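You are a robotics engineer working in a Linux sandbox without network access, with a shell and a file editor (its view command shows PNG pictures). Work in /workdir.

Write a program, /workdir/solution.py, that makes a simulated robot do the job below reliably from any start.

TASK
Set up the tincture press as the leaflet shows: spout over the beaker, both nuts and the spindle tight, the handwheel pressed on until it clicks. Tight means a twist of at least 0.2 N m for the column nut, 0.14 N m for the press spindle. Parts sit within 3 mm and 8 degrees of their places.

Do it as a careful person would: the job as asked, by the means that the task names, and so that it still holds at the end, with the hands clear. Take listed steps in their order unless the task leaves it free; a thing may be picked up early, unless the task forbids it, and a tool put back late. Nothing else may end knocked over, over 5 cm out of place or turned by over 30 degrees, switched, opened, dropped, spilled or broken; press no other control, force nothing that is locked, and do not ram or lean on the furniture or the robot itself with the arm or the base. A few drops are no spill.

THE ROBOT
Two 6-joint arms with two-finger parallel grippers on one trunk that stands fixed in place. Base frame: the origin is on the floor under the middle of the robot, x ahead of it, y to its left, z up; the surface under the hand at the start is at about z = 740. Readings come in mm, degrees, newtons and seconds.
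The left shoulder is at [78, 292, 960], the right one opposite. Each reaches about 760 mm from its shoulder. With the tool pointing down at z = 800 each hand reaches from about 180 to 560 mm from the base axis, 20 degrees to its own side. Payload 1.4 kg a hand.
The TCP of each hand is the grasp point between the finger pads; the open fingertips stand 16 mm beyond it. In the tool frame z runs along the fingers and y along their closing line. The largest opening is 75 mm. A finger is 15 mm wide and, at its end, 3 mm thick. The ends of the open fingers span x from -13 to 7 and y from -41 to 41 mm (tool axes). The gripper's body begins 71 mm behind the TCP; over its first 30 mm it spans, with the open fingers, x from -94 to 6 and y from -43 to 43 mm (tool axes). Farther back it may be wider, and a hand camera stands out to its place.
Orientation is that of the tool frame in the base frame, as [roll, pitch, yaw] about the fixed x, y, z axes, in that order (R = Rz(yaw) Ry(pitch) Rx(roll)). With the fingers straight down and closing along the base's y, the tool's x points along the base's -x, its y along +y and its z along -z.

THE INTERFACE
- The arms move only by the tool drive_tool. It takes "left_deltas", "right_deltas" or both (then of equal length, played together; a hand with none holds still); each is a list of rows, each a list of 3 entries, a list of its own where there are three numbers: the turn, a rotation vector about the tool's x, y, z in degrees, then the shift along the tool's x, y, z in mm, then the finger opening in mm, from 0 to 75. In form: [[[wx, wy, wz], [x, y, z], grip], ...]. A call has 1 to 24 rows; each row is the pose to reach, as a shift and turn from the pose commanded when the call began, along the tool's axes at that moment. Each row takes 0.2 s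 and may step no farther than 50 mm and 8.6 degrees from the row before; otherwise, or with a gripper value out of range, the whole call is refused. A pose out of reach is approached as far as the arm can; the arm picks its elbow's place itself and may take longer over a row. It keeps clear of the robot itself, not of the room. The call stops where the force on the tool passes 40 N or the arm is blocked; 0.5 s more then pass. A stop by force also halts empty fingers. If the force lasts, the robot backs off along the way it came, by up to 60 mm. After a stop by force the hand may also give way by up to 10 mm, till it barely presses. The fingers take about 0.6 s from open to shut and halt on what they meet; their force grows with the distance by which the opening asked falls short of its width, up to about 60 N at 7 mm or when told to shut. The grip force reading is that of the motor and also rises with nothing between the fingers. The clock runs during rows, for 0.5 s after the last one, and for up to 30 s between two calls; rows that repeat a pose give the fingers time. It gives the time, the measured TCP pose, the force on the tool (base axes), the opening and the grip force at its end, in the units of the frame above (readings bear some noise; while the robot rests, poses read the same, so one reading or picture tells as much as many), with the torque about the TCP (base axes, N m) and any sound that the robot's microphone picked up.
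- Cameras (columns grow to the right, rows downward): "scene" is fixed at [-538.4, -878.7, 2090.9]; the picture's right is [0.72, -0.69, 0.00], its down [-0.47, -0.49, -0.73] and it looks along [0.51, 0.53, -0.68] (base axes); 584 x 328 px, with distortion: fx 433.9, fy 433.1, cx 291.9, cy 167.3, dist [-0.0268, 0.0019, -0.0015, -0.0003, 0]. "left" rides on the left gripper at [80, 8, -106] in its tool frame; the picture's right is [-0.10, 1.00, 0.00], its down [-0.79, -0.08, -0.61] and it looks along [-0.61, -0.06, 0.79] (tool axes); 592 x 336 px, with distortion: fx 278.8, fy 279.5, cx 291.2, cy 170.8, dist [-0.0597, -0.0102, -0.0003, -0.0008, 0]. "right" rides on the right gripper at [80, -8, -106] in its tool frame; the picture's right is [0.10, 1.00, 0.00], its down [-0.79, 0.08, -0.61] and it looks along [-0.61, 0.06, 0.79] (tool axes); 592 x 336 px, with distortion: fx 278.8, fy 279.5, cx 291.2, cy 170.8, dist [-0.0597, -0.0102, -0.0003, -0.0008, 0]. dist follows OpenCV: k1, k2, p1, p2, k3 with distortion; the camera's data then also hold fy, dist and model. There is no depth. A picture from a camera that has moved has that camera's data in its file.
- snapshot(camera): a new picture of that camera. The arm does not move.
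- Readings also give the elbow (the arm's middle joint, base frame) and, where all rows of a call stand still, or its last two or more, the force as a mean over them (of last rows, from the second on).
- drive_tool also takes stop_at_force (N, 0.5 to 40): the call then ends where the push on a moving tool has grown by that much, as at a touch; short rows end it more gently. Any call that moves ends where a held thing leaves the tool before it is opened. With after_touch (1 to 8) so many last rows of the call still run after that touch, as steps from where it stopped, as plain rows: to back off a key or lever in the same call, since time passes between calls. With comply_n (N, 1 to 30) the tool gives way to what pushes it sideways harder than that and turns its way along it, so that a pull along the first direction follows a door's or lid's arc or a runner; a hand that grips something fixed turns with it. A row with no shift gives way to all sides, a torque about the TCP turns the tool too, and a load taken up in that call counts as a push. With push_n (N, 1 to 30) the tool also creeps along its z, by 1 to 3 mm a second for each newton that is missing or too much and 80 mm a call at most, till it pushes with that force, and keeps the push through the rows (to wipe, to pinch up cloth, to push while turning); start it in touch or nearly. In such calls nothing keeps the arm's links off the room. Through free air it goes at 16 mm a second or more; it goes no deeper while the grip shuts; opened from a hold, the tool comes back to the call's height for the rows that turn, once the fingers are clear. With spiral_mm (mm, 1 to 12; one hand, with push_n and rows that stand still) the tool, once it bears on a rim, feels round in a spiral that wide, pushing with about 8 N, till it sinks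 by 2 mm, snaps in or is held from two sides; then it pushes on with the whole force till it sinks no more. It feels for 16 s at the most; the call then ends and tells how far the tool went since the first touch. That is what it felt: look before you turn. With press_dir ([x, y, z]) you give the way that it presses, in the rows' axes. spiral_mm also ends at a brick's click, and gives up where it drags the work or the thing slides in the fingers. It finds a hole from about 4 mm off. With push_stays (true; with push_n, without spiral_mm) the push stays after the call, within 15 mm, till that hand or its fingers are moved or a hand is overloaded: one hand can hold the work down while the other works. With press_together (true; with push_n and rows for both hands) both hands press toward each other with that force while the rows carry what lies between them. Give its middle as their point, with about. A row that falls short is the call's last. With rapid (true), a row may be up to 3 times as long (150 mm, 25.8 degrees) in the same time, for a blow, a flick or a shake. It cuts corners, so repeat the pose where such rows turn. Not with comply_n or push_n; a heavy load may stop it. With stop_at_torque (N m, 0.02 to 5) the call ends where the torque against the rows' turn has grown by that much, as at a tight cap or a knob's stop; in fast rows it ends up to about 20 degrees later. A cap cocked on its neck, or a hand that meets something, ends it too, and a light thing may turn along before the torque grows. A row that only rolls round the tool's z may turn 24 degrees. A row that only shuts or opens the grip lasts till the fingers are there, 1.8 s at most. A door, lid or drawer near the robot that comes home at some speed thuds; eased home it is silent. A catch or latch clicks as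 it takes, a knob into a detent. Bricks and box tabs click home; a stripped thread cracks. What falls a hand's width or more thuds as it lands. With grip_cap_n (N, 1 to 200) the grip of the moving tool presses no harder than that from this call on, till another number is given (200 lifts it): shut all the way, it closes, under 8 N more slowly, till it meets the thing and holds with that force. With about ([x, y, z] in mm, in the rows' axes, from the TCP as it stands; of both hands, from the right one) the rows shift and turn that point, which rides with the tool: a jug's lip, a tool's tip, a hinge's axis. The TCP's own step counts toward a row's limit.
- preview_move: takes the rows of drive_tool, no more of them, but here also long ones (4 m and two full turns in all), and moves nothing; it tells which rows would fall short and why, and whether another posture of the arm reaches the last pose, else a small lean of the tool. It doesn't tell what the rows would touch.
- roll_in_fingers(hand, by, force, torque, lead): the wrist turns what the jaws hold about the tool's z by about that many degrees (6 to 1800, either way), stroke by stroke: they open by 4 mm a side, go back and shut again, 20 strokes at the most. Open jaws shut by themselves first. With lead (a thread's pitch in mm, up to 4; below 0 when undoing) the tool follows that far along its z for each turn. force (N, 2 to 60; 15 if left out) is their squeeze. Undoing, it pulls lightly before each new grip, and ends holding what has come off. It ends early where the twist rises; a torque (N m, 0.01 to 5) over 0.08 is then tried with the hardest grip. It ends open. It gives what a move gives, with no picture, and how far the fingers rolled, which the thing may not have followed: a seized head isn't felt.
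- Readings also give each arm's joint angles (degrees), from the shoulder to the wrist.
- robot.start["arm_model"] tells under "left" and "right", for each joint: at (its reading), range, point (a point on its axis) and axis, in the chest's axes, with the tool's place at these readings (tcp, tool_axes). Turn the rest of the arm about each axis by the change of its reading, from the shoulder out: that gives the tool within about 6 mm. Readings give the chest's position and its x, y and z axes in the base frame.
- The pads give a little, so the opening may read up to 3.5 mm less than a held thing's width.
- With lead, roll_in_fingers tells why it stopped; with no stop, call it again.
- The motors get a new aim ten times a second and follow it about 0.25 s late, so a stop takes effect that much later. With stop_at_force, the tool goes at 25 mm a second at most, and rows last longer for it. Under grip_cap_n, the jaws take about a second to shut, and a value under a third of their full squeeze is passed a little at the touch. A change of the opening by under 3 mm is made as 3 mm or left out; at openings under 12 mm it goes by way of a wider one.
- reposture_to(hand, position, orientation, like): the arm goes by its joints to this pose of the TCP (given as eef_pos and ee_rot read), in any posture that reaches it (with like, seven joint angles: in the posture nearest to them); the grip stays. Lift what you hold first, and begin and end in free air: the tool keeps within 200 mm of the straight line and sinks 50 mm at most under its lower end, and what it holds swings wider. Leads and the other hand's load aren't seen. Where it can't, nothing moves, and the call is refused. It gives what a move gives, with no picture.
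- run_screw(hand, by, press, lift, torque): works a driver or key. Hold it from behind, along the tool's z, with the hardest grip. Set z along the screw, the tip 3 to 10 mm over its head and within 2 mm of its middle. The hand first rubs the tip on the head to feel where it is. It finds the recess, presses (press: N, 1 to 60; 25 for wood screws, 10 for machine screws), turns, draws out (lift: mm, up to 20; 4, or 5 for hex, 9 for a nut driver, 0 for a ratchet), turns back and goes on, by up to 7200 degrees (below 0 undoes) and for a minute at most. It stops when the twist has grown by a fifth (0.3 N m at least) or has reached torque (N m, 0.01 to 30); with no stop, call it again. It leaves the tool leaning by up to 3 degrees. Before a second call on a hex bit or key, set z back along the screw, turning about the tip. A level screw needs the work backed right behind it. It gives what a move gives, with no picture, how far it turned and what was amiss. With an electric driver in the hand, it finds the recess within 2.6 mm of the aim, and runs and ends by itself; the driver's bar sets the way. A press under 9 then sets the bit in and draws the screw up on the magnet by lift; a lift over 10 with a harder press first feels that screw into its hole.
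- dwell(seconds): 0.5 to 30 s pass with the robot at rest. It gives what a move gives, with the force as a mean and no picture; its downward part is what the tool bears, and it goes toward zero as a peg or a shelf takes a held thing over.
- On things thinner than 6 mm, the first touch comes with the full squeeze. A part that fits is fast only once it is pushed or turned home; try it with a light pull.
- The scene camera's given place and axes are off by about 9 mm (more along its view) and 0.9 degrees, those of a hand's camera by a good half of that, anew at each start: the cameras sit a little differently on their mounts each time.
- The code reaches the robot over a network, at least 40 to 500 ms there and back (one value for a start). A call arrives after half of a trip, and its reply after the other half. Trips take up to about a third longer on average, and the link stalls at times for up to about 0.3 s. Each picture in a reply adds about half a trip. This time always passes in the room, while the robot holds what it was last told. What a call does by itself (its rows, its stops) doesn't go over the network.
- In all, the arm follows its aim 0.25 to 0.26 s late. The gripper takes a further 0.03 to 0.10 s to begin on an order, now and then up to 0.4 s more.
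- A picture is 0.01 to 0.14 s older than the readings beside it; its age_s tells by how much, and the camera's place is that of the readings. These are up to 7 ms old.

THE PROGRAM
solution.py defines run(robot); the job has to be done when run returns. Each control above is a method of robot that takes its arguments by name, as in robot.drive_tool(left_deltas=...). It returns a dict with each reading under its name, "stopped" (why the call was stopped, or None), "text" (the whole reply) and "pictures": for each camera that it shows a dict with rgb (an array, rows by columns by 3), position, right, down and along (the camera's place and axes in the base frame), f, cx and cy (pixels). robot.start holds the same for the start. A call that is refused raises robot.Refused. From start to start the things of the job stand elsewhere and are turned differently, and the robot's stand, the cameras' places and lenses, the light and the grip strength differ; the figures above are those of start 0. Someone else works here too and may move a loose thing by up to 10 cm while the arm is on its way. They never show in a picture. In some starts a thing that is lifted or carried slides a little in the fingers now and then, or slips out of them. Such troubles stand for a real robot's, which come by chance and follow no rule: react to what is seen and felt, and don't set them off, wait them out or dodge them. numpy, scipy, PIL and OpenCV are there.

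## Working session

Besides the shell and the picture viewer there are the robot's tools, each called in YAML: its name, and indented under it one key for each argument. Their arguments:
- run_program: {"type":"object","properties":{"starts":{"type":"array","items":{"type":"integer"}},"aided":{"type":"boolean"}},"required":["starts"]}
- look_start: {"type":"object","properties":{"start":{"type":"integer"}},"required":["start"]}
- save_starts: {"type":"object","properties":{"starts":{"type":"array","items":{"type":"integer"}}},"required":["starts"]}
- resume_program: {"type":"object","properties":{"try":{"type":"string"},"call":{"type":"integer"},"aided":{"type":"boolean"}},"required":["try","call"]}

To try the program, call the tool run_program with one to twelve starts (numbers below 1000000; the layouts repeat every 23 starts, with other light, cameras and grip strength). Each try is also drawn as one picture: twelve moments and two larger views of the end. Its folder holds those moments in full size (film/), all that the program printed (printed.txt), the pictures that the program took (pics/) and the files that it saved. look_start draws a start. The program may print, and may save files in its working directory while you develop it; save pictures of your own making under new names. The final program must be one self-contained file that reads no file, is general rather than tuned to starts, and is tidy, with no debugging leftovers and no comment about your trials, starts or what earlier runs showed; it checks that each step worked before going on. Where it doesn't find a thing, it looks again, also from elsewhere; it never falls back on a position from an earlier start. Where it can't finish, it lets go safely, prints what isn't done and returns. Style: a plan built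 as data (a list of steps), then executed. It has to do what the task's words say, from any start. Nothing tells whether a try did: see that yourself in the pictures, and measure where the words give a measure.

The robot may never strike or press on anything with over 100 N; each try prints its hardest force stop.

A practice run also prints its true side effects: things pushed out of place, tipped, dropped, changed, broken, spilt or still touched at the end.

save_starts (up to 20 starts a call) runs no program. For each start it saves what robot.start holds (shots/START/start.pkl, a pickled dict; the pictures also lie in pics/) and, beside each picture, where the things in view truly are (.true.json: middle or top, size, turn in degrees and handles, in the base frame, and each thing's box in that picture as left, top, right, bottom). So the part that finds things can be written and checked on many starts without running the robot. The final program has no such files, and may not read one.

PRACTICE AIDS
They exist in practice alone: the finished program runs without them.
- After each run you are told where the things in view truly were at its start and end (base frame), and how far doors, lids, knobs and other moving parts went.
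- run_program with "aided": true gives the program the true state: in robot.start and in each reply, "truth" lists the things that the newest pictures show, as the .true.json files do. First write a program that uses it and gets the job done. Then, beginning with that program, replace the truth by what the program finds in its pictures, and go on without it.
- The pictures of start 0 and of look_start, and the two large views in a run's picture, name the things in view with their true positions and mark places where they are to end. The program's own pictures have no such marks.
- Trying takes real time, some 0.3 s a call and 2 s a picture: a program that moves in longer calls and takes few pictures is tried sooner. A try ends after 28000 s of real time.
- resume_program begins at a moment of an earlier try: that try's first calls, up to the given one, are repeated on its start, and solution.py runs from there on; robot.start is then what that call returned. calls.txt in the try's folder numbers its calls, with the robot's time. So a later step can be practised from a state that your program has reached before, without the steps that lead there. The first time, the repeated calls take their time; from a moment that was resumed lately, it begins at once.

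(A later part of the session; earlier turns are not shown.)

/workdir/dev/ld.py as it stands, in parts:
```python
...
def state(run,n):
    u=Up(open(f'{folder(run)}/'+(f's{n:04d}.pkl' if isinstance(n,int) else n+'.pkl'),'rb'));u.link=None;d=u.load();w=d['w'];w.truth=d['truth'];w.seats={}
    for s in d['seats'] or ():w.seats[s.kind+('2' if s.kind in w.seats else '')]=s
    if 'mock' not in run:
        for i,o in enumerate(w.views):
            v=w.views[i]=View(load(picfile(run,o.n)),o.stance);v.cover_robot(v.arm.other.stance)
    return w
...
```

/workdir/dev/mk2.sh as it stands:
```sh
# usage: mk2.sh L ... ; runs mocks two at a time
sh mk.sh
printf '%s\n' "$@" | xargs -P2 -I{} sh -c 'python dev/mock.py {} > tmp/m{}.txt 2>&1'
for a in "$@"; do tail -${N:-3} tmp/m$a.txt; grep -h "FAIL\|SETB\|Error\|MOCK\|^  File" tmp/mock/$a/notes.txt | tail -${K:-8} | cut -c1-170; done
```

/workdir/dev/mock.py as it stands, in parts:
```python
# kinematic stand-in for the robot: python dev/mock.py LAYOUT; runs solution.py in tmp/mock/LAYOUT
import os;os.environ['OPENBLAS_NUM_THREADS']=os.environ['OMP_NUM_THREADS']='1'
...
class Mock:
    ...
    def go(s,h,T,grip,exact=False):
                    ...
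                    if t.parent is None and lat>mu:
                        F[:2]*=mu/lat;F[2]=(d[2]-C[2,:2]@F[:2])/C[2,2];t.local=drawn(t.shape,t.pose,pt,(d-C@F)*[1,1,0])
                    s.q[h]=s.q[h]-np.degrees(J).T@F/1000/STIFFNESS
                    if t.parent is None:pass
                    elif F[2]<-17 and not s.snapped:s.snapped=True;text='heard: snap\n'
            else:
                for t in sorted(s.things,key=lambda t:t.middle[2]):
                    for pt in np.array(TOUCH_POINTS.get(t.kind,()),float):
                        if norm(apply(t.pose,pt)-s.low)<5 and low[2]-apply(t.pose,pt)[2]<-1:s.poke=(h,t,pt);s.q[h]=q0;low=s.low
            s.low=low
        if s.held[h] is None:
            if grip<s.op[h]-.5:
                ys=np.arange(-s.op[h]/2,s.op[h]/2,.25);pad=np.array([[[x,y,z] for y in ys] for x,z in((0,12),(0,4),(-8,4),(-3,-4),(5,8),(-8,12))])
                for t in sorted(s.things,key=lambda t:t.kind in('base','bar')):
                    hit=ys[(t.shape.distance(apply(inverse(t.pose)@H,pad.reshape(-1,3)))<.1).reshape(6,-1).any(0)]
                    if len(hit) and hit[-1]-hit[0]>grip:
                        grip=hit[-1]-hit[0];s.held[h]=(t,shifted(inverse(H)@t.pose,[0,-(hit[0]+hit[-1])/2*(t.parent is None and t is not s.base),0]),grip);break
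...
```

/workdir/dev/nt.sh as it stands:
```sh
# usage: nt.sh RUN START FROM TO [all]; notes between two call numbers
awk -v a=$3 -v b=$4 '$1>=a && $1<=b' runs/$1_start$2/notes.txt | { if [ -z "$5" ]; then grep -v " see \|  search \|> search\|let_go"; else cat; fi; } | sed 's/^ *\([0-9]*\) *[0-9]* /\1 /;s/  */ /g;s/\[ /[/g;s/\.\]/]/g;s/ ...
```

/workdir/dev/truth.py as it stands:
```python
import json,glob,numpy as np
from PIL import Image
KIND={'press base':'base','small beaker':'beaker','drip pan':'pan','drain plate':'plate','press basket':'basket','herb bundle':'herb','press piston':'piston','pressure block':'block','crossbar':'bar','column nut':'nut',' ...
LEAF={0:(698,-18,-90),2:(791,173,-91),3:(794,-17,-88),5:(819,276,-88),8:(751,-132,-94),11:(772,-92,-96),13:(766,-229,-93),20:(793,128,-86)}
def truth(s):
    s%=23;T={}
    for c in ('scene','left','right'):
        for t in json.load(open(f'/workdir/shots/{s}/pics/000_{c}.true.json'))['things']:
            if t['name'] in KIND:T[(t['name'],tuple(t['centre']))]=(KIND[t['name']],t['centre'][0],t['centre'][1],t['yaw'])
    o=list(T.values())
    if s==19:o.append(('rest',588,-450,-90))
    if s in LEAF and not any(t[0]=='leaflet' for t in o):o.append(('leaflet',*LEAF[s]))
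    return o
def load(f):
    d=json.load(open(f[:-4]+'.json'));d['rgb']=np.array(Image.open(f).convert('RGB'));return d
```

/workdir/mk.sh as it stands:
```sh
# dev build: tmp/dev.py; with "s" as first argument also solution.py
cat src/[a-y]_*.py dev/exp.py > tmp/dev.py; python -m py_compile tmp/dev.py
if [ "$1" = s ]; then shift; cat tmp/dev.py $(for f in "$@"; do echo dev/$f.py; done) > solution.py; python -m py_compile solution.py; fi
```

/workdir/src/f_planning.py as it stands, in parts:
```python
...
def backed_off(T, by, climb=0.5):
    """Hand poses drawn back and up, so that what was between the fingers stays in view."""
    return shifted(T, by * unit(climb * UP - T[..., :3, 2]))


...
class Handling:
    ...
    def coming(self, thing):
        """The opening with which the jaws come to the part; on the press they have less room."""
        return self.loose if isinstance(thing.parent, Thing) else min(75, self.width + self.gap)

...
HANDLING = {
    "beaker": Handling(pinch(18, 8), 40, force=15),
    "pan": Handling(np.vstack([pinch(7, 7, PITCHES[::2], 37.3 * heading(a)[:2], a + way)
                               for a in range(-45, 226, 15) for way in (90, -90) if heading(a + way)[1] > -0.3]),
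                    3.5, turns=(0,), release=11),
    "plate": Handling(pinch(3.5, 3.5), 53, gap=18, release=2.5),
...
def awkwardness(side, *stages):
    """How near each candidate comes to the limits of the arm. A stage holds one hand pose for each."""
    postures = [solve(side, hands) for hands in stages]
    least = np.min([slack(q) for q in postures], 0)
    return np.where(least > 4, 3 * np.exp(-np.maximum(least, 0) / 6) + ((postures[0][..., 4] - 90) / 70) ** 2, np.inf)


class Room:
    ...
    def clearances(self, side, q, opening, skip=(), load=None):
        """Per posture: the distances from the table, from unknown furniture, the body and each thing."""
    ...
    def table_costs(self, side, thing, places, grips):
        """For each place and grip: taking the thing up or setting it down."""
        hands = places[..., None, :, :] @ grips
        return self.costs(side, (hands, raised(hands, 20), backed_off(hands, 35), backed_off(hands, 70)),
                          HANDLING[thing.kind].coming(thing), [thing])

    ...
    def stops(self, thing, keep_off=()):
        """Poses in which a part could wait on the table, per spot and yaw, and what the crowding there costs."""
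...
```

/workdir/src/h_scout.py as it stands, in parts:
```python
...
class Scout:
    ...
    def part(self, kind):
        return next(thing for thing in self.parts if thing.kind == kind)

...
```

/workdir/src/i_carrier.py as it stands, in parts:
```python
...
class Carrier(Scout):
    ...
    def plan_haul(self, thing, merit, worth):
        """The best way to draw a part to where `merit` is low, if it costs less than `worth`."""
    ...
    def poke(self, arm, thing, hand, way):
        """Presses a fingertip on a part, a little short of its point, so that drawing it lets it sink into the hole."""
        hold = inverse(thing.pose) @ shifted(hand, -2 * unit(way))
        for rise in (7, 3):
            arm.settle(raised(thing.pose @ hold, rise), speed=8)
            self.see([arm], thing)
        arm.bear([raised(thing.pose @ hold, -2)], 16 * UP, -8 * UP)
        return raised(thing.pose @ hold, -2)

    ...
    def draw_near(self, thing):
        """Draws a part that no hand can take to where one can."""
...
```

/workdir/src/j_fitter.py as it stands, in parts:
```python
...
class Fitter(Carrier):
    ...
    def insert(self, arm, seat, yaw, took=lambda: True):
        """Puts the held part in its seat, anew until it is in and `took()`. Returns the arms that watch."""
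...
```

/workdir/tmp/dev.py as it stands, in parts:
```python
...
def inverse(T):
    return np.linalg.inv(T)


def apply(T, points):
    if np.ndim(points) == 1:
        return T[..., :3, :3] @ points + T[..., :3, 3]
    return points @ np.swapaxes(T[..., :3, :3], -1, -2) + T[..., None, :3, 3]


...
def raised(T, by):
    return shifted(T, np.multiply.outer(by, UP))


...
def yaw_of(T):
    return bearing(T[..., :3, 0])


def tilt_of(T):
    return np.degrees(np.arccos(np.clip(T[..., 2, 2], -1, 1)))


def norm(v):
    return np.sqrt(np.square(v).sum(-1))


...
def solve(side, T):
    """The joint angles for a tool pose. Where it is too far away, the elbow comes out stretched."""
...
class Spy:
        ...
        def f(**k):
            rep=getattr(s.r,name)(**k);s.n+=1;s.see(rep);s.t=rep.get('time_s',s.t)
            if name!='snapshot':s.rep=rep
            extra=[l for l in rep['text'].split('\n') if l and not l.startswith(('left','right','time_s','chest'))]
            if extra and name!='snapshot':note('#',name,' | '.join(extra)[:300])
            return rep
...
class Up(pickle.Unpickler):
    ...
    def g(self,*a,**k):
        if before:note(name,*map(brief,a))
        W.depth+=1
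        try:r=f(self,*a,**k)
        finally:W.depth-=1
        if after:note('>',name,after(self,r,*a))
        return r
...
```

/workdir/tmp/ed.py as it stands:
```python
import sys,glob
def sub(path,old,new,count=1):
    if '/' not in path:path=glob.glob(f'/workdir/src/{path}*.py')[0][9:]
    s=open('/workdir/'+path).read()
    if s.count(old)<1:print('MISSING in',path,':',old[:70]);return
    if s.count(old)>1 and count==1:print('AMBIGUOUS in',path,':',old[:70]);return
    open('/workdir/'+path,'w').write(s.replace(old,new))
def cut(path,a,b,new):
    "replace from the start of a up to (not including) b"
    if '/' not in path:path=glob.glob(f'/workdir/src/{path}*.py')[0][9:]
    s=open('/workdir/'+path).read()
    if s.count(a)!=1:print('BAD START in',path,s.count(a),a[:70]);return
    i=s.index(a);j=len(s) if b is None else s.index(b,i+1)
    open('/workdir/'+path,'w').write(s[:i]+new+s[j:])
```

```bash
cd /workdir; time N=1 K=6 sh dev/mk2.sh 7 18 3 20; grep -h "plan_haul\|> drag" tmp/mock/{7,18,3,20}/notes.txt | cut -c1-150
```

```text
L7 t 1144 calls 539 pics 219 cpu 194 not home: ['plate', 'basket', 'herb', 'piston', 'block', 'bar', 'nut', 'nut', 'spindle', 'wheel'] no snap
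 238  525      MOCK touch herb plate -3.9
 303  653 SETBACK the arms cannot get there ['stack', 'fetch', 'take', 'best']
 379  807 SETBACK the arms cannot get there ['stack', 'fetch', 'take', 'best']
 456  967 SETBACK the arms cannot get there ['stack', 'fetch', 'take', 'best']
 533 1129 SETBACK the arms cannot get there ['stack', 'fetch', 'take', 'best']
 537 1137 FAILED 4 plate
L18 t 1129 calls 528 pics 209 cpu 190 not home: ['plate', 'basket', 'herb', 'piston', 'block', 'bar', 'nut', 'nut', 'spindle', 'wheel'] no snap
 286  608 SETBACK the arms cannot get there ['stack', 'fetch', 'take', 'best']
 340  725     MOCK touch block plate -8.3
 365  779 SETBACK the arms cannot get there ['stack', 'fetch', 'take', 'best']
 444  948 SETBACK the arms cannot get there ['stack', 'fetch', 'take', 'best']
 522 1113 SETBACK the arms cannot get there ['stack', 'fetch', 'take', 'best']
 526 1122 FAILED 4 plate
L3 t 1494 calls 727 pics 303 cpu 308 not home: ['bar', 'nut', 'nut', 'spindle', 'wheel'] no snap
 413  815 SETBACK the arms cannot get there ['stack', 'fetch', 'take', 'best']
 491  995 SETBACK the arms cannot get there ['stack', 'fetch', 'take', 'best']
 567 1156 SETBACK the arms cannot get there ['stack', 'fetch', 'take', 'best']
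 645 1326 SETBACK the arms cannot get there ['stack', 'fetch', 'take', 'best']
 721 1479 SETBACK the arms cannot get there ['stack', 'fetch', 'take', 'best']
 725 1487 FAILED 10 bar
L20 t 1272 calls 626 pics 270 cpu 253 not home: ['bar', 'nut', 'nut', 'spindle', 'wheel'] no snap
 314  570 SETBACK the arms cannot get there ['stack', 'fetch', 'take', 'best']
 390  749 SETBACK the arms cannot get there ['stack', 'fetch', 'take', 'best']
 466  920 SETBACK the arms cannot get there ['stack', 'fetch', 'take', 'best']
 544 1099 SETBACK the arms cannot get there ['stack', 'fetch', 'take', 'best']
 620 1254 SETBACK the arms cannot get there ['stack', 'fetch', 'take', 'best']
 624 1263 FAILED 10 bar
  17   18 > plan_haul haul c9.5 R pt[ 72.  22. 110.] pitch40 to[ 360. -341.] way['wheel', 'beaker']
  34   53 > plan_haul haul c8.0 R pt[ 72.  22. 110.] pitch40 to[ 360. -341.] way['beaker']
  50   93 > plan_haul haul c6.5 R pt[ 72.  22. 110.] pitch40 to[ 360. -341.] way[]
  75  137 > drag base s0.80 e[0 0 0] z102 t0/0 y-0 at[ 355. -344.  842.] yaw71
  75  137 > plan_haul -
 149  325     > plan_haul -
 166  373     > plan_haul haul c6.7 R pt[ 0.  0. 10.] pitch55 to[ 699. -162.] way[]
 179  404     > drag plate s0.80 e[0 0 0] z5 t0/0 at[ 764. -200.  745.] yaw55
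 179  404     > plan_haul haul c6.7 R pt[ 0.  0. 10.] pitch55 to[ 699. -162.] way[]
 191  428     > drag plate s0.80 e[0 0 0] z5 t0/0 at[ 764. -200.  745.] yaw55
 191  428     > plan_haul haul c6.7 R pt[ 0.  0. 10.] pitch55 to[ 699. -162.] way[]
 203  452     > drag plate s0.80 e[0 0 0] z5 t0/0 at[ 764. -200.  745.] yaw55
 203  452     > plan_haul haul c6.7 R pt[ 0.  0. 10.] pitch55 to[ 699. -162.] way[]
 215  476     > drag plate s0.80 e[0 0 0] z5 t0/0 at[ 764. -200.  745.] yaw55
 215  476     > plan_haul haul c6.7 R pt[ 0.  0. 10.] pitch55 to[ 699. -162.] way[]
 227  500     > drag plate s0.80 e[0 0 0] z5 t0/0 at[ 764. -200.  745.] yaw55
 231  509     > plan_haul haul c7.0 R pt[ 0.  0. 10.] pitch55 to[ 686. -245.] way[]
 243  533     > drag plate s0.80 e[0 0 0] z5 t0/0 at[ 764. -200.  745.] yaw55
 243  533     > plan_haul haul c6.8 R pt[ 0.  0. 10.] pitch55 to[ 686. -245.] way[]
 255  557     > drag plate s0.80 e[0 0 0] z5 t0/0 at[ 764. -200.  745.] yaw55
 255  557     > plan_haul haul c6.8 R pt[ 0.  0. 10.] pitch55 to[ 699. -162.] way[]
 267  582     > drag plate s0.80 e[0 0 0] z5 t0/0 at[ 764. -200.  745.] yaw55
 267  582     > plan_haul haul c6.9 R pt[ 0.  0. 10.] pitch55 to[ 686. -245.] way[]
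 279  606     > drag plate s0.80 e[0 0 0] z5 t0/0 at[ 764. -200.  745.] yaw55
 279  606     > plan_haul haul c6.9 R pt[ 0.  0. 10.] pitch55 to[ 686. -245.] way[]
 291  629     > drag plate s0.80 e[0 0 0] z5 t0/0 at[ 764. -200.  745.] yaw55
 291  629     > plan_haul haul c6.8 R pt[ 0.  0. 10.] pitch55 to[ 686. -245.] way[]
 303  653     > drag plate s0.80 e[0 0 0] z5 t0/0 at[ 764. -200.  745.] yaw55
 307  661     > plan_haul haul c6.8 R pt[ 0.  0. 10.] pitch50 to[ 637. -154.] way[]
 319  686     > drag plate s0.80 e[0 0 0] z5 t0/0 at[ 764. -200.  745.] yaw55
 319  686     > plan_haul haul c7.0 R pt[ 0.  0. 10.] pitch55 to[ 699. -162.] way[]
 331  710     > drag plate s0.80 e[0 0 0] z5 t0/0 at[ 764. -200.  745.] yaw55
 331  710     > plan_haul haul c6.8 R pt[ 0.  0. 10.] pitch55 to[ 699. -162.] way[]
 343  734     > drag plate s0.80 e[0 0 0] z5 t0/0 at[ 764. -200.  745.] yaw55
 343  734     > plan_haul haul c7.3 R pt[ 0.  0. 10.] pitch59 to[ 695. -258.] way[]
 355  758     > drag plate s0.80 e[0 0 0] z5 t0/0 at[ 764. -200.  745.] yaw55
 355  758     > plan_haul haul c6.9 R pt[ 0.  0. 10.] pitch55 to[ 686. -245.] way[]
 367  782     > drag plate s0.80 e[0 0 0] z5 t0/0 at[ 764. -200.  745.] yaw55
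 367  782     > plan_haul haul c7.0 R pt[ 0.  0. 10.] pitch59 to[ 689. -330.] way[]
 379  807     > drag plate s0.80 e[0 0 0] z5 t0/0 at[ 764. -200.  745.] yaw55
 383  815     > plan_haul haul c6.9 R pt[ 0.  0. 10.] pitch55 to[ 699. -162.] way[]
 395  840     > drag plate s0.80 e[0 0 0] z5 t0/0 at[ 764. -200.  745.] yaw55
 395  840     > plan_haul haul c6.9 R pt[ 0.  0. 10.] pitch55 to[ 686. -245.] way[]
 407  864     > drag plate s0.80 e[0 0 0] z5 t0/0 at[ 764. -200.  745.] yaw55
 407  864     > plan_haul haul c7.1 R pt[ 0.  0. 10.] pitch55 to[ 686. -245.] way[]
 419  890     > drag plate s0.80 e[0 0 0] z5 t0/0 at[ 764. -200.  745.] yaw55
 419  890     > plan_haul haul c7.0 R pt[ 0.  0. 10.] pitch55 to[ 686. -245.] way[]
 431  914     > drag plate s0.80 e[0 0 0] z5 t0/0 at[ 764. -200.  745.] yaw55
 431  914     > plan_haul haul c6.9 R pt[ 0.  0. 10.] pitch50 to[ 637. -154.] way[]
 444  943     > drag plate s0.80 e[0 0 0] z5 t0/0 at[ 764. -200.  745.] yaw55
 444  943     > plan_haul haul c7.2 R pt[ 0.  0. 10.] pitch50 to[ 637. -154.] way[]
 456  967     > drag plate s0.80 e[0 0 0] z5 t0/0 at[ 764. -200.  745.] yaw55
 460  976     > plan_haul haul c7.2 R pt[ 0.  0. 10.] pitch59 to[ 689. -330.] way[]
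 472 1001     > drag plate s0.80 e[0 0 0] z5 t0/0 at[ 764. -200.  745.] yaw55
 472 1001     > plan_haul haul c7.0 R pt[ 0.  0. 10.] pitch55 to[ 686. -245.] way[]
 484 1028     > drag plate s0.80 e[0 0 0] z5 t0/0 at[ 764. -200.  745.] yaw55
 484 1028     > plan_haul haul c7.0 R pt[ 0.  0. 10.] pitch50 to[ 637. -154.] way[]
 497 1056     > drag plate s0.80 e[0 0 0] z5 t0/0 at[ 764. -200.  745.] yaw55
 497 1056     > plan_haul haul c7.3 R pt[ 0.  0. 10.] pitch55 to[ 699. -162.] way[]
 509 1081     > drag plate s0.80 e[0 0 0] z5 t0/0 at[ 764. -200.  745.] yaw55
 509 1081     > plan_haul haul c7.2 R pt[ 0.  0. 10.] pitch59 to[ 689. -330.] way[]
 521 1105     > drag plate s0.80 e[0 0 0] z5 t0/0 at[ 764. -200.  745.] yaw55
 521 1105     > plan_haul haul c6.9 R pt[ 0.  0. 10.] pitch55 to[ 686. -245.] way[]
 533 1129     > drag plate s0.80 e[0 0 0] z5 t0/0 at[ 764. -200.  745.] yaw55
  17   17 > plan_haul haul c7.1 R pt[-72.  22. 110.] pitch60 to[415. -14.] way['nut']
  35   52 > plan_haul haul c5.6 R pt[-72.  22. 110.] pitch60 to[415. -14.] way[]
  54   87 > drag base s0.80 e[0 0 0] z102 t0/0 y0 at[419. -13. 842.] yaw-74
  54   87 > plan_haul -
 147  312     > plan_haul haul c4.5 L pt[ 0.  0. 10.] pitch45 to[558. 312.] way[]
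 160  343     > drag plate s0.80 e[0 0 0] z5 t0/0 at[753. 312. 745.] yaw130
 160  343     > plan_haul haul c4.5 L pt[ 0.  0. 10.] pitch45 to[558. 312.] way[]
 172  368     > drag plate s0.80 e[0 0 0] z5 t0/0 at[753. 312. 745.] yaw130
 172  368     > plan_haul haul c4.5 L pt[ 0.  0. 10.] pitch45 to[558. 312.] way[]
 184  392     > drag plate s0.80 e[0 0 0] z5 t0/0 at[753. 312. 745.] yaw130
 184  392     > plan_haul haul c4.5 L pt[ 0.  0. 10.] pitch45 to[558. 312.] way[]
 196  416     > drag plate s0.80 e[0 0 0] z5 t0/0 at[753. 312. 745.] yaw130
 196  416     > plan_haul haul c4.5 L pt[ 0.  0. 10.] pitch45 to[558. 312.] way[]
 208  441     > drag plate s0.80 e[0 0 0] z5 t0/0 at[753. 312. 745.] yaw130
 212  451     > plan_haul haul c4.7 L pt[ 0.  0. 10.] pitch45 to[598. 256.] way[]
 225  481     > drag plate s0.80 e[0 0 0] z5 t0/0 at[753. 312. 745.] yaw130
 225  481     > plan_haul haul c4.5 L pt[ 0.  0. 10.] pitch45 to[558. 312.] way[]
 238  511     > drag plate s0.80 e[0 0 0] z5 t0/0 at[753. 312. 745.] yaw130
 238  511     > plan_haul haul c4.8 L pt[ 0.  0. 10.] pitch45 to[558. 312.] way[]
 250  535     > drag plate s0.80 e[0 0 0] z5 t0/0 at[753. 312. 745.] yaw130
 250  535     > plan_haul haul c4.6 L pt[ 0.  0. 10.] pitch45 to[558. 312.] way[]
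 262  560     > drag plate s0.80 e[0 0 0] z5 t0/0 at[753. 312. 745.] yaw130
 262  560     > plan_haul haul c4.6 L pt[ 0.  0. 10.] pitch45 to[558. 312.] way[]
 274  584     > drag plate s0.80 e[0 0 0] z5 t0/0 at[753. 312. 745.] yaw130
 274  584     > plan_haul haul c4.8 L pt[ 0.  0. 10.] pitch45 to[558. 312.] way[]
 286  608     > drag plate s0.80 e[0 0 0] z5 t0/0 at[753. 312. 745.] yaw130
 290  618     > plan_haul haul c4.9 L pt[ 0.  0. 10.] pitch50 to[612. 261.] way[]
 303  648     > drag plate s0.80 e[0 0 0] z5 t0/0 at[753. 312. 745.] yaw130
 303  648     > plan_haul haul c4.9 L pt[ 0.  0. 10.] pitch45 to[598. 256.] way[]
 315  672     > drag plate s0.80 e[0 0 0] z5 t0/0 at[753. 312. 745.] yaw130
 315  672     > plan_haul haul c4.6 L pt[ 0.  0. 10.] pitch45 to[558. 312.] way[]
 328  701     > drag plate s0.80 e[0 0 0] z5 t0/0 at[753. 312. 745.] yaw130
 328  701     > plan_haul haul c4.9 L pt[ 0.  0. 10.] pitch50 to[591. 283.] way[]
 340  725     > drag plate s0.80 e[0 0 0] z5 t0/0 at[753. 312. 745.] yaw130
 340  725     > plan_haul haul c5.1 L pt[ 0.  0. 10.] pitch50 to[605. 286.] way[]
 353  755     > drag plate s0.80 e[0 0 0] z5 t0/0 at[753. 312. 745.] yaw130
 353  755     > plan_haul haul c4.9 L pt[ 0.  0. 10.] pitch50 to[612. 261.] way[]
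 365  779     > drag plate s0.80 e[0 0 0] z5 t0/0 at[753. 312. 745.] yaw130
 369  789     > plan_haul haul c4.6 L pt[ 0.  0. 10.] pitch45 to[558. 312.] way[]
 382  819     > drag plate s0.80 e[0 0 0] z5 t0/0 at[753. 312. 745.] yaw130
 382  819     > plan_haul haul c5.0 L pt[ 0.  0. 10.] pitch50 to[591. 283.] way[]
 394  843     > drag plate s0.80 e[0 0 0] z5 t0/0 at[753. 312. 745.] yaw130
 394  843     > plan_haul haul c4.6 L pt[ 0.  0. 10.] pitch45 to[558. 312.] way[]
 406  866     > drag plate s0.80 e[0 0 0] z5 t0/0 at[753. 312. 745.] yaw130
 406  866     > plan_haul haul c4.7 L pt[ 0.  0. 10.] pitch45 to[598. 256.] way[]
 419  895     > drag plate s0.80 e[0 0 0] z5 t0/0 at[753. 312. 745.] yaw130
 419  895     > plan_haul haul c4.8 L pt[ 0.  0. 10.] pitch45 to[558. 312.] way[]
 432  924     > drag plate s0.80 e[0 0 0] z5 t0/0 at[753. 312. 745.] yaw130
 432  924     > plan_haul haul c5.1 L pt[ 0.  0. 10.] pitch50 to[591. 283.] way[]
 444  948     > drag plate s0.80 e[0 0 0] z5 t0/0 at[753. 312. 745.] yaw130
 448  958     > plan_haul haul c5.2 L pt[ 0.  0. 10.] pitch50 to[612. 261.] way[]
 461  989     > drag plate s0.80 e[0 0 0] z5 t0/0 at[753. 312. 745.] yaw130
 461  989     > plan_haul haul c5.1 L pt[ 0.  0. 10.] pitch50 to[605. 286.] way[]
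 473 1012     > drag plate s0.80 e[0 0 0] z5 t0/0 at[753. 312. 745.] yaw130
 473 1012     > plan_haul haul c4.9 L pt[ 0.  0. 10.] pitch50 to[612. 261.] way[]
 485 1036     > drag plate s0.80 e[0 0 0] z5 t0/0 at[753. 312. 745.] yaw130
 485 1036     > plan_haul haul c5.0 L pt[ 0.  0. 10.] pitch50 to[612. 261.] way[]
 497 1060     > drag plate s0.80 e[0 0 0] z5 t0/0 at[753. 312. 745.] yaw130
 497 1060     > plan_haul haul c4.9 L pt[ 0.  0. 10.] pitch50 to[591. 283.] way[]
 510 1089     > drag plate s0.80 e[0 0 0] z5 t0/0 at[753. 312. 745.] yaw130
 510 1089     > plan_haul haul c5.1 L pt[ 0.  0. 10.] pitch50 to[591. 283.] way[]
 522 1113     > drag plate s0.80 e[0 0 0] z5 t0/0 at[753. 312. 745.] yaw130
  17   16 > plan_haul haul c6.1 R pt[-72.  22. 110.] pitch60 to[412.  16.] way['plate', 'nut']
  31   45 > plan_haul haul c6.4 R pt[-72.  22. 110.] pitch60 to[458.  29.] way['nut']
  48   76 > plan_haul haul c4.7 R pt[-72.  22. 110.] pitch60 to[412.  16.] way['plate']
  65  108 > plan_haul haul c3.5 R pt[-72.  22. 110.] pitch60 to[412.  16.] way[]
  87  153 > drag base s0.80 e[0 0 0] z102 t0/0 y-0 at[409.  20. 842.] yaw18
  87  153 > plan_haul -
 304  560 > plan_haul haul c6.9 R pt[-72.  22. 110.] pitch60 to[375.  83.] way[]
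 323  604 > drag base s0.80 e[0 0 0] z102 t0/0 y-0 at[363.  88. 842.] yaw-0
 323  604 > plan_haul haul c6.9 R pt[-72.  22. 110.] pitch60 to[372.  78.] way[]
 339  638 > drag base s0.80 e[0 0 0] z102 t0/0 y0 at[372.  80. 842.] yaw1
 339  638 > plan_haul -
 339  638     > plan_haul haul c4.4 R pt[-72.    0.   17.8] pitch30 to[ 603. -270.] way[]
 353  673     > drag bar s0.80 e[0 0 0] z11 t0/0 at[ 689. -333.  751.] yaw56
 353  673     > plan_haul haul c4.4 R pt[-72.    0.   17.8] pitch30 to[ 603. -270.] way[]
 365  702     > drag bar s0.80 e[0 0 0] z11 t0/0 at[ 689. -333.  751.] yaw56
 365  702     > plan_haul haul c4.4 R pt[-72.    0.   17.8] pitch30 to[ 603. -270.] way[]
 377  730     > drag bar s0.80 e[0 0 0] z11 t0/0 at[ 689. -333.  751.] yaw56
 377  730     > plan_haul haul c4.4 R pt[-72.    0.   17.8] pitch30 to[ 603. -270.] way[]
 389  758     > drag bar s0.80 e[0 0 0] z11 t0/0 at[ 689. -333.  751.] yaw56
 389  758     > plan_haul haul c4.4 R pt[-72.    0.   17.8] pitch30 to[ 603. -270.] way[]
 401  786     > drag bar s0.80 e[0 0 0] z11 t0/0 at[ 689. -333.  751.] yaw56
 401  786     > plan_haul haul c4.4 R pt[-72.    0.   17.8] pitch30 to[ 603. -270.] way[]
 413  815     > drag bar s0.80 e[0 0 0] z11 t0/0 at[ 689. -333.  751.] yaw56
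 417  823     > plan_haul haul c4.4 R pt[-72.    0.   17.8] pitch30 to[ 603. -270.] way[]
 429  850     > drag bar s0.80 e[0 0 0] z11 t0/0 at[ 689. -333.  751.] yaw56
 429  850     > plan_haul haul c4.4 R pt[-72.    0.   17.8] pitch30 to[ 603. -270.] way[]
 441  877     > drag bar s0.80 e[0 0 0] z11 t0/0 at[ 689. -333.  751.] yaw56
 441  877     > plan_haul haul c4.5 R pt[-72.    0.   17.8] pitch30 to[ 603. -270.] way[]
 453  903     > drag bar s0.80 e[0 0 0] z11 t0/0 at[ 689. -333.  751.] yaw56
 453  903     > plan_haul haul c4.5 R pt[-72.    0.   17.8] pitch30 to[ 603. -270.] way[]
 466  935     > drag bar s0.80 e[0 0 0] z11 t0/0 at[ 689. -333.  751.] yaw56
 466  935     > plan_haul haul c4.5 R pt[-72.    0.   17.8] pitch30 to[ 603. -270.] way[]
 479  968     > drag bar s0.80 e[0 0 0] z11 t0/0 at[ 689. -333.  751.] yaw56
 479  968     > plan_haul haul c4.6 R pt[-72.    0.   17.8] pitch30 to[ 603. -270.] way[]
 491  995     > drag bar s0.80 e[0 0 0] z11 t0/0 at[ 689. -333.  751.] yaw56
 495 1004     > plan_haul haul c4.5 R pt[-72.    0.   17.8] pitch30 to[ 603. -270.] way[]
 507 1029     > drag bar s0.80 e[0 0 0] z11 t0/0 at[ 689. -333.  751.] yaw56
 507 1029     > plan_haul haul c4.6 R pt[-72.    0.   17.8] pitch38 to[ 603. -270.] way[]
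 519 1054     > drag bar s0.80 e[0 0 0] z11 t0/0 at[ 689. -333.  751.] yaw56
 519 1054     > plan_haul haul c4.5 R pt[-72.    0.   17.8] pitch30 to[ 603. -270.] way[]
 531 1079     > drag bar s0.80 e[0 0 0] z11 t0/0 at[ 689. -333.  751.] yaw56
 531 1079     > plan_haul haul c4.6 R pt[-72.    0.   17.8] pitch30 to[ 603. -270.] way[]
 543 1105     > drag bar s0.80 e[0 0 0] z11 t0/0 at[ 689. -333.  751.] yaw56
 543 1105     > plan_haul haul c4.6 R pt[-72.    0.   17.8] pitch38 to[ 603. -270.] way[]
 555 1132     > drag bar s0.80 e[0 0 0] z11 t0/0 at[ 689. -333.  751.] yaw56
 555 1132     > plan_haul haul c4.4 R pt[-72.    0.   17.8] pitch30 to[ 603. -270.] way[]
 567 1156     > drag bar s0.80 e[0 0 0] z11 t0/0 at[ 689. -333.  751.] yaw56
 571 1165     > plan_haul haul c4.6 R pt[-72.    0.   17.8] pitch38 to[ 603. -270.] way[]
 583 1190     > drag bar s0.80 e[0 0 0] z11 t0/0 at[ 689. -333.  751.] yaw56
 583 1190     > plan_haul haul c4.6 R pt[-72.    0.   17.8] pitch30 to[ 603. -270.] way[]
 595 1215     > drag bar s0.80 e[0 0 0] z11 t0/0 at[ 689. -333.  751.] yaw56
 595 1215     > plan_haul haul c4.7 R pt[-72.    0.   17.8] pitch30 to[ 603. -270.] way[]
 607 1240     > drag bar s0.80 e[0 0 0] z11 t0/0 at[ 689. -333.  751.] yaw56
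 607 1240     > plan_haul haul c4.5 R pt[-72.    0.   17.8] pitch38 to[ 603. -270.] way[]
 619 1265     > drag bar s0.80 e[0 0 0] z11 t0/0 at[ 689. -333.  751.] yaw56
 619 1265     > plan_haul haul c4.5 R pt[-72.    0.   17.8] pitch30 to[ 603. -270.] way[]
 632 1294     > drag bar s0.80 e[0 0 0] z11 t0/0 at[ 689. -333.  751.] yaw56
 632 1294     > plan_haul haul c4.6 R pt[-72.    0.   17.8] pitch38 to[ 603. -270.] way[]
 645 1326     > drag bar s0.80 e[0 0 0] z11 t0/0 at[ 689. -333.  751.] yaw56
 649 1334     > plan_haul haul c4.6 R pt[-72.    0.   17.8] pitch30 to[ 603. -270.] way[]
 661 1358     > drag bar s0.80 e[0 0 0] z11 t0/0 at[ 689. -333.  751.] yaw56
 661 1358     > plan_haul haul c4.6 R pt[-72.    0.   17.8] pitch30 to[ 603. -270.] way[]
 673 1382     > drag bar s0.80 e[0 0 0] z11 t0/0 at[ 689. -333.  751.] yaw56
 673 1382     > plan_haul haul c4.6 R pt[-72.    0.   17.8] pitch30 to[ 603. -270.] way[]
 685 1407     > drag bar s0.80 e[0 0 0] z11 t0/0 at[ 689. -333.  751.] yaw56
 685 1407     > plan_haul haul c4.5 R pt[-72.    0.   17.8] pitch30 to[ 603. -270.] way[]
 697 1430     > drag bar s0.80 e[0 0 0] z11 t0/0 at[ 689. -333.  751.] yaw56
 697 1430     > plan_haul haul c4.5 R pt[-72.    0.   17.8] pitch38 to[ 603. -270.] way[]
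 709 1454     > drag bar s0.80 e[0 0 0] z11 t0/0 at[ 689. -333.  751.] yaw56
 709 1454     > plan_haul haul c4.8 R pt[-72.    0.   17.8] pitch38 to[ 603. -270.] way[]
 721 1479     > drag bar s0.80 e[0 0 0] z11 t0/0 at[ 689. -333.  751.] yaw56
  17   17 > plan_haul -
 218  351 > plan_haul haul c8.2 R pt[ 72.  22. 110.] pitch60 to[412. 189.] way[]
 240  388 > drag base s0.80 e[0 0 0] z102 t0/0 y0 at[411. 199. 842.] yaw-116
 240  388 > plan_haul -
 240  388     > plan_haul haul c4.3 R pt[-72.    0.   17.8] pitch30 to[503. -73.] way[]
 254  425     > drag bar s0.80 e[0 0 0] z11 t0/0 at[ 731. -165.  751.] yaw4
 254  425     > plan_haul haul c4.3 R pt[-72.    0.   17.8] pitch30 to[503. -73.] way[]
 266  454     > drag bar s0.80 e[0 0 0] z11 t0/0 at[ 731. -165.  751.] yaw4
 266  454     > plan_haul haul c4.3 R pt[-72.    0.   17.8] pitch30 to[503. -73.] way[]
 278  483     > drag bar s0.80 e[0 0 0] z11 t0/0 at[ 731. -165.  751.] yaw4
 278  483     > plan_haul haul c4.3 R pt[-72.    0.   17.8] pitch30 to[503. -73.] way[]
 290  512     > drag bar s0.80 e[0 0 0] z11 t0/0 at[ 731. -165.  751.] yaw4
 290  512     > plan_haul haul c4.3 R pt[-72.    0.   17.8] pitch30 to[503. -73.] way[]
 302  541     > drag bar s0.80 e[0 0 0] z11 t0/0 at[ 731. -165.  751.] yaw4
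 302  541     > plan_haul haul c4.3 R pt[-72.    0.   17.8] pitch30 to[503. -73.] way[]
 314  570     > drag bar s0.80 e[0 0 0] z11 t0/0 at[ 731. -165.  751.] yaw4
 318  579     > plan_haul haul c4.4 R pt[-72.    0.   17.8] pitch30 to[503. -73.] way[]
 330  607     > drag bar s0.80 e[0 0 0] z11 t0/0 at[ 731. -165.  751.] yaw4
 330  607     > plan_haul haul c4.4 R pt[-72.    0.   17.8] pitch30 to[503. -73.] way[]
 342  635     > drag bar s0.80 e[0 0 0] z11 t0/0 at[ 731. -165.  751.] yaw4
 342  635     > plan_haul haul c4.4 R pt[-72.    0.   17.8] pitch30 to[503. -73.] way[]
 354  663     > drag bar s0.80 e[0 0 0] z11 t0/0 at[ 731. -165.  751.] yaw4
 354  663     > plan_haul haul c4.5 R pt[-72.    0.   17.8] pitch30 to[503. -73.] way[]
 366  691     > drag bar s0.80 e[0 0 0] z11 t0/0 at[ 731. -165.  751.] yaw4
 366  691     > plan_haul haul c4.6 R pt[-72.    0.   17.8] pitch30 to[503. -73.] way[]
 378  720     > drag bar s0.80 e[0 0 0] z11 t0/0 at[ 731. -165.  751.] yaw4
 378  720     > plan_haul haul c4.4 R pt[-72.    0.   17.8] pitch30 to[503. -73.] way[]
 390  749     > drag bar s0.80 e[0 0 0] z11 t0/0 at[ 731. -165.  751.] yaw4
 394  758     > plan_haul haul c4.5 R pt[-72.    0.   17.8] pitch38 to[503. -73.] way[]
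 406  784     > drag bar s0.80 e[0 0 0] z11 t0/0 at[ 731. -165.  751.] yaw4
 406  784     > plan_haul haul c4.5 R pt[-72.    0.   17.8] pitch30 to[503. -73.] way[]
 418  810     > drag bar s0.80 e[0 0 0] z11 t0/0 at[ 731. -165.  751.] yaw4
 418  810     > plan_haul haul c4.5 R pt[-72.    0.   17.8] pitch38 to[503. -73.] way[]
 430  838     > drag bar s0.80 e[0 0 0] z11 t0/0 at[ 731. -165.  751.] yaw4
 430  838     > plan_haul haul c4.4 R pt[-72.    0.   17.8] pitch30 to[503. -73.] way[]
 442  863     > drag bar s0.80 e[0 0 0] z11 t0/0 at[ 731. -165.  751.] yaw4
 442  863     > plan_haul haul c4.8 R pt[-72.    0.   17.8] pitch30 to[503. -73.] way[]
 454  893     > drag bar s0.80 e[0 0 0] z11 t0/0 at[ 731. -165.  751.] yaw4
 454  893     > plan_haul haul c4.7 R pt[-72.    0.   17.8] pitch30 to[503. -73.] way[]
 466  920     > drag bar s0.80 e[0 0 0] z11 t0/0 at[ 731. -165.  751.] yaw4
 470  929     > plan_haul haul c4.6 R pt[-72.    0.   17.8] pitch30 to[503. -73.] way[]
 482  955     > drag bar s0.80 e[0 0 0] z11 t0/0 at[ 731. -165.  751.] yaw4
 482  955     > plan_haul haul c4.8 R pt[-72.    0.   17.8] pitch30 to[503. -73.] way[]
 495  986     > drag bar s0.80 e[0 0 0] z11 t0/0 at[ 731. -165.  751.] yaw4
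 495  986     > plan_haul haul c4.9 R pt[-72.    0.   17.8] pitch50 to[503. -73.] way[]
 508 1020     > drag bar s0.80 e[0 0 0] z11 t0/0 at[ 731. -165.  751.] yaw4
 508 1020     > plan_haul haul c4.7 R pt[-72.    0.   17.8] pitch38 to[503. -73.] way[]
 520 1047     > drag bar s0.80 e[0 0 0] z11 t0/0 at[ 731. -165.  751.] yaw4
 520 1047     > plan_haul haul c4.6 R pt[-72.    0.   17.8] pitch38 to[503. -73.] way[]
 532 1074     > drag bar s0.80 e[0 0 0] z11 t0/0 at[ 731. -165.  751.] yaw4
 532 1074     > plan_haul haul c4.4 R pt[-72.    0.   17.8] pitch30 to[503. -73.] way[]
 544 1099     > drag bar s0.80 e[0 0 0] z11 t0/0 at[ 731. -165.  751.] yaw4
 548 1108     > plan_haul haul c4.5 R pt[-72.    0.   17.8] pitch38 to[503. -73.] way[]
 560 1132     > drag bar s0.80 e[0 0 0] z11 t0/0 at[ 731. -165.  751.] yaw4
 560 1132     > plan_haul haul c4.5 R pt[-72.    0.   17.8] pitch30 to[503. -73.] way[]
 572 1155     > drag bar s0.80 e[0 0 0] z11 t0/0 at[ 731. -165.  751.] yaw4
 572 1155     > plan_haul haul c4.6 R pt[-72.    0.   17.8] pitch45 to[503. -73.] way[]
 584 1180     > drag bar s0.80 e[0 0 0] z11 t0/0 at[ 731. -165.  751.] yaw4
 584 1180     > plan_haul haul c4.3 R pt[-72.    0.   17.8] pitch30 to[503. -73.] way[]
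 596 1204     > drag bar s0.80 e[0 0 0] z11 t0/0 at[ 731. -165.  751.] yaw4
 596 1204     > plan_haul haul c4.5 R pt[-72.    0.   17.8] pitch38 to[503. -73.] way[]
 608 1229     > drag bar s0.80 e[0 0 0] z11 t0/0 at[ 731. -165.  751.] yaw4
 608 1229     > plan_haul haul c4.6 R pt[-72.    0.   17.8] pitch45 to[503. -73.] way[]
 620 1254     > drag bar s0.80 e[0 0 0] z11 t0/0 at[ 731. -165.  751.] yaw4
real	8m34.861s
user	15m42.794s
sys	0m2.724s
```

```bash
cd /workdir; cd tmp; cat > e16.py <<'E'
from ed import *
sub('i_','for rise in (7, 3):','for rise in (10, 5):')
sub('dev/mock.py','if norm(apply(t.pose,pt)-s.low)<5 and','if norm((apply(t.pose,pt)-s.low)*[1,1,.5])<6.5 and')
E
python e16.py; cd ..; time N=1 K=4 timeout 560 sh dev/mk2.sh 7 20; grep -h "plan_haul\|> drag" tmp/mock/{7,20}/notes.txt | cut -c1-130 | head -30
```

```text
L7 t 1765 calls 796 pics 286 cpu 198 not home: [] 
L20 t 1530 calls 709 pics 251 cpu 127 not home: [] 
 104  170   MOCK touch base basket -2.1
  17   18 > plan_haul haul c9.5 R pt[ 72.  22. 110.] pitch40 to[ 360. -341.] way['wheel', 'beaker']
  34   53 > plan_haul haul c8.0 R pt[ 72.  22. 110.] pitch40 to[ 360. -341.] way['beaker']
  50   93 > plan_haul haul c6.5 R pt[ 72.  22. 110.] pitch40 to[ 360. -341.] way[]
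  75  137 > drag base s0.80 e[0 0 0] z102 t0/0 y-0 at[ 355. -344.  842.] yaw71
  75  137 > plan_haul -
 149  324     > plan_haul -
 166  373     > plan_haul haul c6.7 R pt[ 0.  0. 10.] pitch55 to[ 699. -162.] way[]
 181  405     > drag plate s0.80 e[0 0 0] z5 t0/0 at[ 690. -142.  745.] yaw55
 339  699 > plan_haul haul c5.1 L pt[ 72.  22. 110.] pitch60 to[ 423. -238.] way[]
 364  739 > drag base s0.80 e[0 0 0] z102 t0/0 y-0 at[ 426. -243.  842.] yaw56
 364  739 > plan_haul -
  17   17 > plan_haul -
 218  351 > plan_haul haul c8.2 R pt[ 72.  22. 110.] pitch60 to[412. 189.] way[]
 240  387 > drag base s0.80 e[0 0 0] z102 t0/0 y0 at[411. 199. 842.] yaw-116
 240  387 > plan_haul -
 240  387     > plan_haul haul c4.3 R pt[-72.    0.   17.8] pitch30 to[503. -73.] way[]
 264  435     > drag bar s0.80 e[0 0 0] z11 t0/0 at[493. -60. 751.] yaw-26
real	3m25.194s
user	5m24.823s
sys	0m0.894s
```

```bash
cd /workdir/tmp; cat > t39.py <<'E'
import sys;sys.path.insert(0,'/workdir/dev')
from ld import *
def last(run,n):return max(int(f[-8:-4]) for f in glob.glob(f'/workdir/runs/{run}/s[0-9]*.pkl') if int(f[-8:-4])<=n)
w=state('020_start11',last('020_start11',135));t=w.part('pan');arm=t.parent
places,cr=w.room.stops(t);c=w.room.table_costs(arm.side,t,places,inverse(t.local)[None])[...,0];print('pan',c.min(),(c+cr).min(),np.isfinite(c).mean())
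w=state('020_start3',last('020_start3',568));t=w.part('bar');print(t.middle,yaw_of(t.pose),w.base.position)
w.haul=lambda thing,merit,worth:print(w.plan_haul(thing,merit,worth) and (lambda h:(h.cost,h.point,h.path[-1][:3,3],180-tilt_of(h.hand)))(w.plan_haul(thing,merit,worth)))
w.draw_near(t)
E
python t39.py; head -c 1500 t19.py
```

```text
pan inf inf 0.0
[ 675.77 -332.22  751.  ] 37.822157104460324 [286.38 -19.79 740.43]
(np.float64(4.233357810815063), array([-72. ,   0. ,  17.8]), array([ 591.76, -281.07,  740.  ]), np.float64(30.0))
import sys;sys.path.insert(0,'/workdir/dev')
from ld import *
from truth import truth
_s=sightings
for run in sys.argv[1:]:
    w=state(run,'step01');V=views_of(run,w,snaps(run,0,24 if run.endswith('20') else 17));b=w.belief;tr=truth(int(run.split('start')[1]));t0=time.process_time()
    for k in (0,1):
        for v,o in zip(V[k:10:2],V[1-k:10:2]):v.cover_robot(o.stance)
    for t in list(w.things):b.forget(t);w.things.remove(t);t.local=pose()
    out=[]
    with b.recalling(V):
        for t in w.parts:
            ok,l=pick_out(b,V,t,IN_REACH)
            if not ok:out.append(f'{t.kind}:NO');continue
            c=t.middle if t.kind!='pan' else apply(t.pose,np.array([0,-11.6,11]));x=min([x for x in tr if x[0]==t.kind],key=lambda x:norm(c[:2]-x[1:3]));e=norm(c[:2]-x[1:3])
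            y=wrap((bearing(-t.pose[:3,2]) if t.kind=='spindle' else yaw_of(t.pose))-x[3],180 if t.kind=='bar' else 360) if t.kind in('pan','base','bar','spindle') else 0
            if e>9 or abs(y)>6 or t.support<.55:out.append(f'{t.kind}:e{e:.0f},y{y:.0f},s{t.support:.2f}')
    print(run,round(time.process_time()-t0),*out,flush=True)
```

```bash
cd /workdir/tmp; cat > t39.py <<'E'
import sys;sys.path.insert(0,'/workdir/dev')
from ld import *
def last(run,n):return max(int(f[-8:-4]) for f in glob.glob(f'/workdir/runs/{run}/s[0-9]*.pkl') if int(f[-8:-4])<=n)
w=state('020_start11',last('020_start11',135));t=w.part('pan');arm=t.parent
print(t.local,arm.side,t.pose)
places,cr=w.room.stops(t);print(places.shape,np.isfinite(cr).mean())
hands=places@inverse(t.local);aw=awkwardness(arm.side,hands,raised(hands,20),backed_off(hands,35),backed_off(hands,70));print(np.isfinite(aw).sum())
H=hands[np.isfinite(aw)];g=w.room.clearances(arm.side,solve(arm.side,H),HANDLING['pan'].coming(t),[t]);print(g[:6].round(1))
E
python t39.py; sh ../dev/nt.sh 2>/dev/null; cd ..; sh dev/nt.sh 020 11 118 140 all | head -20; cd tmp;  timeout 400 python t19.py 020_start0 020_start1 020_start2 020_start3 020_start4 020_start5 020_start7 020_start9 020_start10 020_start11 020_start18 2>&1 | tail -12
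```

```text
[[ 0.4  -0.48 -0.78 13.65]
 [-0.76 -0.65  0.01 37.49]
 [-0.51  0.59 -0.62 16.58]
 [ 0.    0.    0.    1.  ]] right [[ -0.16   0.99   0.04 573.95]
 [ -0.99  -0.16   0.04  31.25]
 [  0.04  -0.03   1.   770.01]
 [  0.     0.     0.     1.  ]]
(9, 24, 4, 4) 1.0
66
[[ -4.1  36.2  40.    7.9  40.   40.   40.   40.   12.4  40.   40.   40.   40.   40.   40.   40. ]
 [ -4.1  29.7  40.  -15.2  40.   40.   40.   40.  -19.5  40.   40.   40.   40.   40.   40.   40. ]
 [ -4.1  24.3  40.  -12.9  40.   40.   40.   40.  -12.5  40.   40.   40.   40.   40.   40.   27.1]
 [ -4.1  17.4  40.   12.2  40.   40.   40.   40.    5.2  40.   40.   40.   40.   40.   40.   20.7]
 [ -4.1  -1.4  40.   40.   40.   40.   40.   40.   32.1  40.   40.   40.   40.   40.   40.   40. ]
 [ -4.1  -9.7  40.   40.   40.   40.   40.   40.   40.   40.   40.   40.   40.   40.   40.   40. ]]
119 see r l base s0.83 e[1 -1 1] z102 t0/0 y0 beaker s0.88 e[1 -1 0] z41 t3/3
119 > ease_down True rel[-0 0 1.5] tilt2.6 yaw22 beaker s0.88 e[1 -1 0] z41 t3/3 lag[0.2 0.8 0.8 -0.8 0.5 -0 ]
119 > insert reach401 pitch1
120 let_go R base [401 -89 762]p177 .
124 see l r base s0.81 e[1 0 1] z102 t0/0 y0 beaker s0.80 e[1 0 1] z40 t2/0
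124 > stack rel[0.1 -0.6 0.6] tilt0.3 yaw22 beaker s0.80 e[1 0 0] z40 t0/0
124 DONE 2 beaker
124 STEP 3 set the drip pan in the steel ring, its spout over the beaker
124 take pan .
127 see r
127 search pan (.) .
127 > search True pan s0.51 e[3 2 0] z11 t0/0 y-4
127 > confirm True pan s0.51 e[3 2 0] z11 t0/0 y-4
127 grasp R pan [31 22 23]p50
129 see r pan s0.63 e[3 2 0] z11 t0/0 y-5
132 see r pan s0.74 e[3 2 0] z11 t0/0 y-8
135 see r pan s0.55 e[5 3 3] z38 t3/2 y-5
135 > grasp True local[13.6 37.5 16.6] open4.8 pitch48 pan s0.55 e[5 3 3] z38 t3/2 y-5
135 set_down R  .
135 SETBACK the arms cannot get there ['stack', 'fetch', 'set_down', 'best']
020_start0 13 block:e9,y0,s0.86 basket:e5,y0,s0.52 beaker:e4,y0,s0.52
020_start1 14 piston:e11,y0,s0.80 spindle:NO beaker:e2,y0,s0.51
020_start2 16 wheel:e11,y0,s0.91 beaker:e2,y0,s0.49
020_start3 12 block:e18,y0,s0.86 herb:e25,y0,s0.57 wheel:e11,y0,s0.91 piston:e15,y0,s0.77 base:e16,y-2,s0.79 rest:e15,y0,s0.86 pan:e11,y-1,s0.66 bar:e20,y-1,s0.80 basket:e17,y0,s0.79 nut:e15,y0,s0.97 nut:e10,y0,s0.95 spindle:e10,y-2,s0.59 beaker:NO
020_start4 10 bar:NO
020_start5 11 pan:e10,y-9,s0.72
020_start7 15 plate:e15,y0,s0.67 pan:e9,y-3,s0.50 bar:e10,y-1,s0.76 nut:e10,y0,s0.92 spindle:NO beaker:e4,y0,s0.44
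020_start9 11 herb:e10,y0,s0.52 wheel:e11,y0,s0.94 piston:e16,y0,s0.77 base:e12,y0,s0.69 rest:e9,y0,s0.85 pan:e15,y-1,s0.57 basket:e13,y0,s0.84 nut:e9,y0,s0.97 spindle:e10,y-0,s0.67 beaker:e10,y0,s0.52
020_start10 11 herb:e12,y0,s0.68 piston:e11,y0,s0.82 basket:e9,y0,s0.86 beaker:e7,y0,s0.54
020_start11 15 wheel:e10,y0,s0.93 piston:e13,y0,s0.75 pan:e9,y2,s0.55
020_start18 11 block:e11,y0,s0.93 plate:e28,y0,s0.86 herb:e14,y0,s0.59 wheel:e10,y0,s0.90 piston:e11,y0,s0.85 basket:e13,y0,s0.80 nut:e12,y0,s0.91 spindle:e11,y-1,s0.67 beaker:e11,y0,s0.59
```

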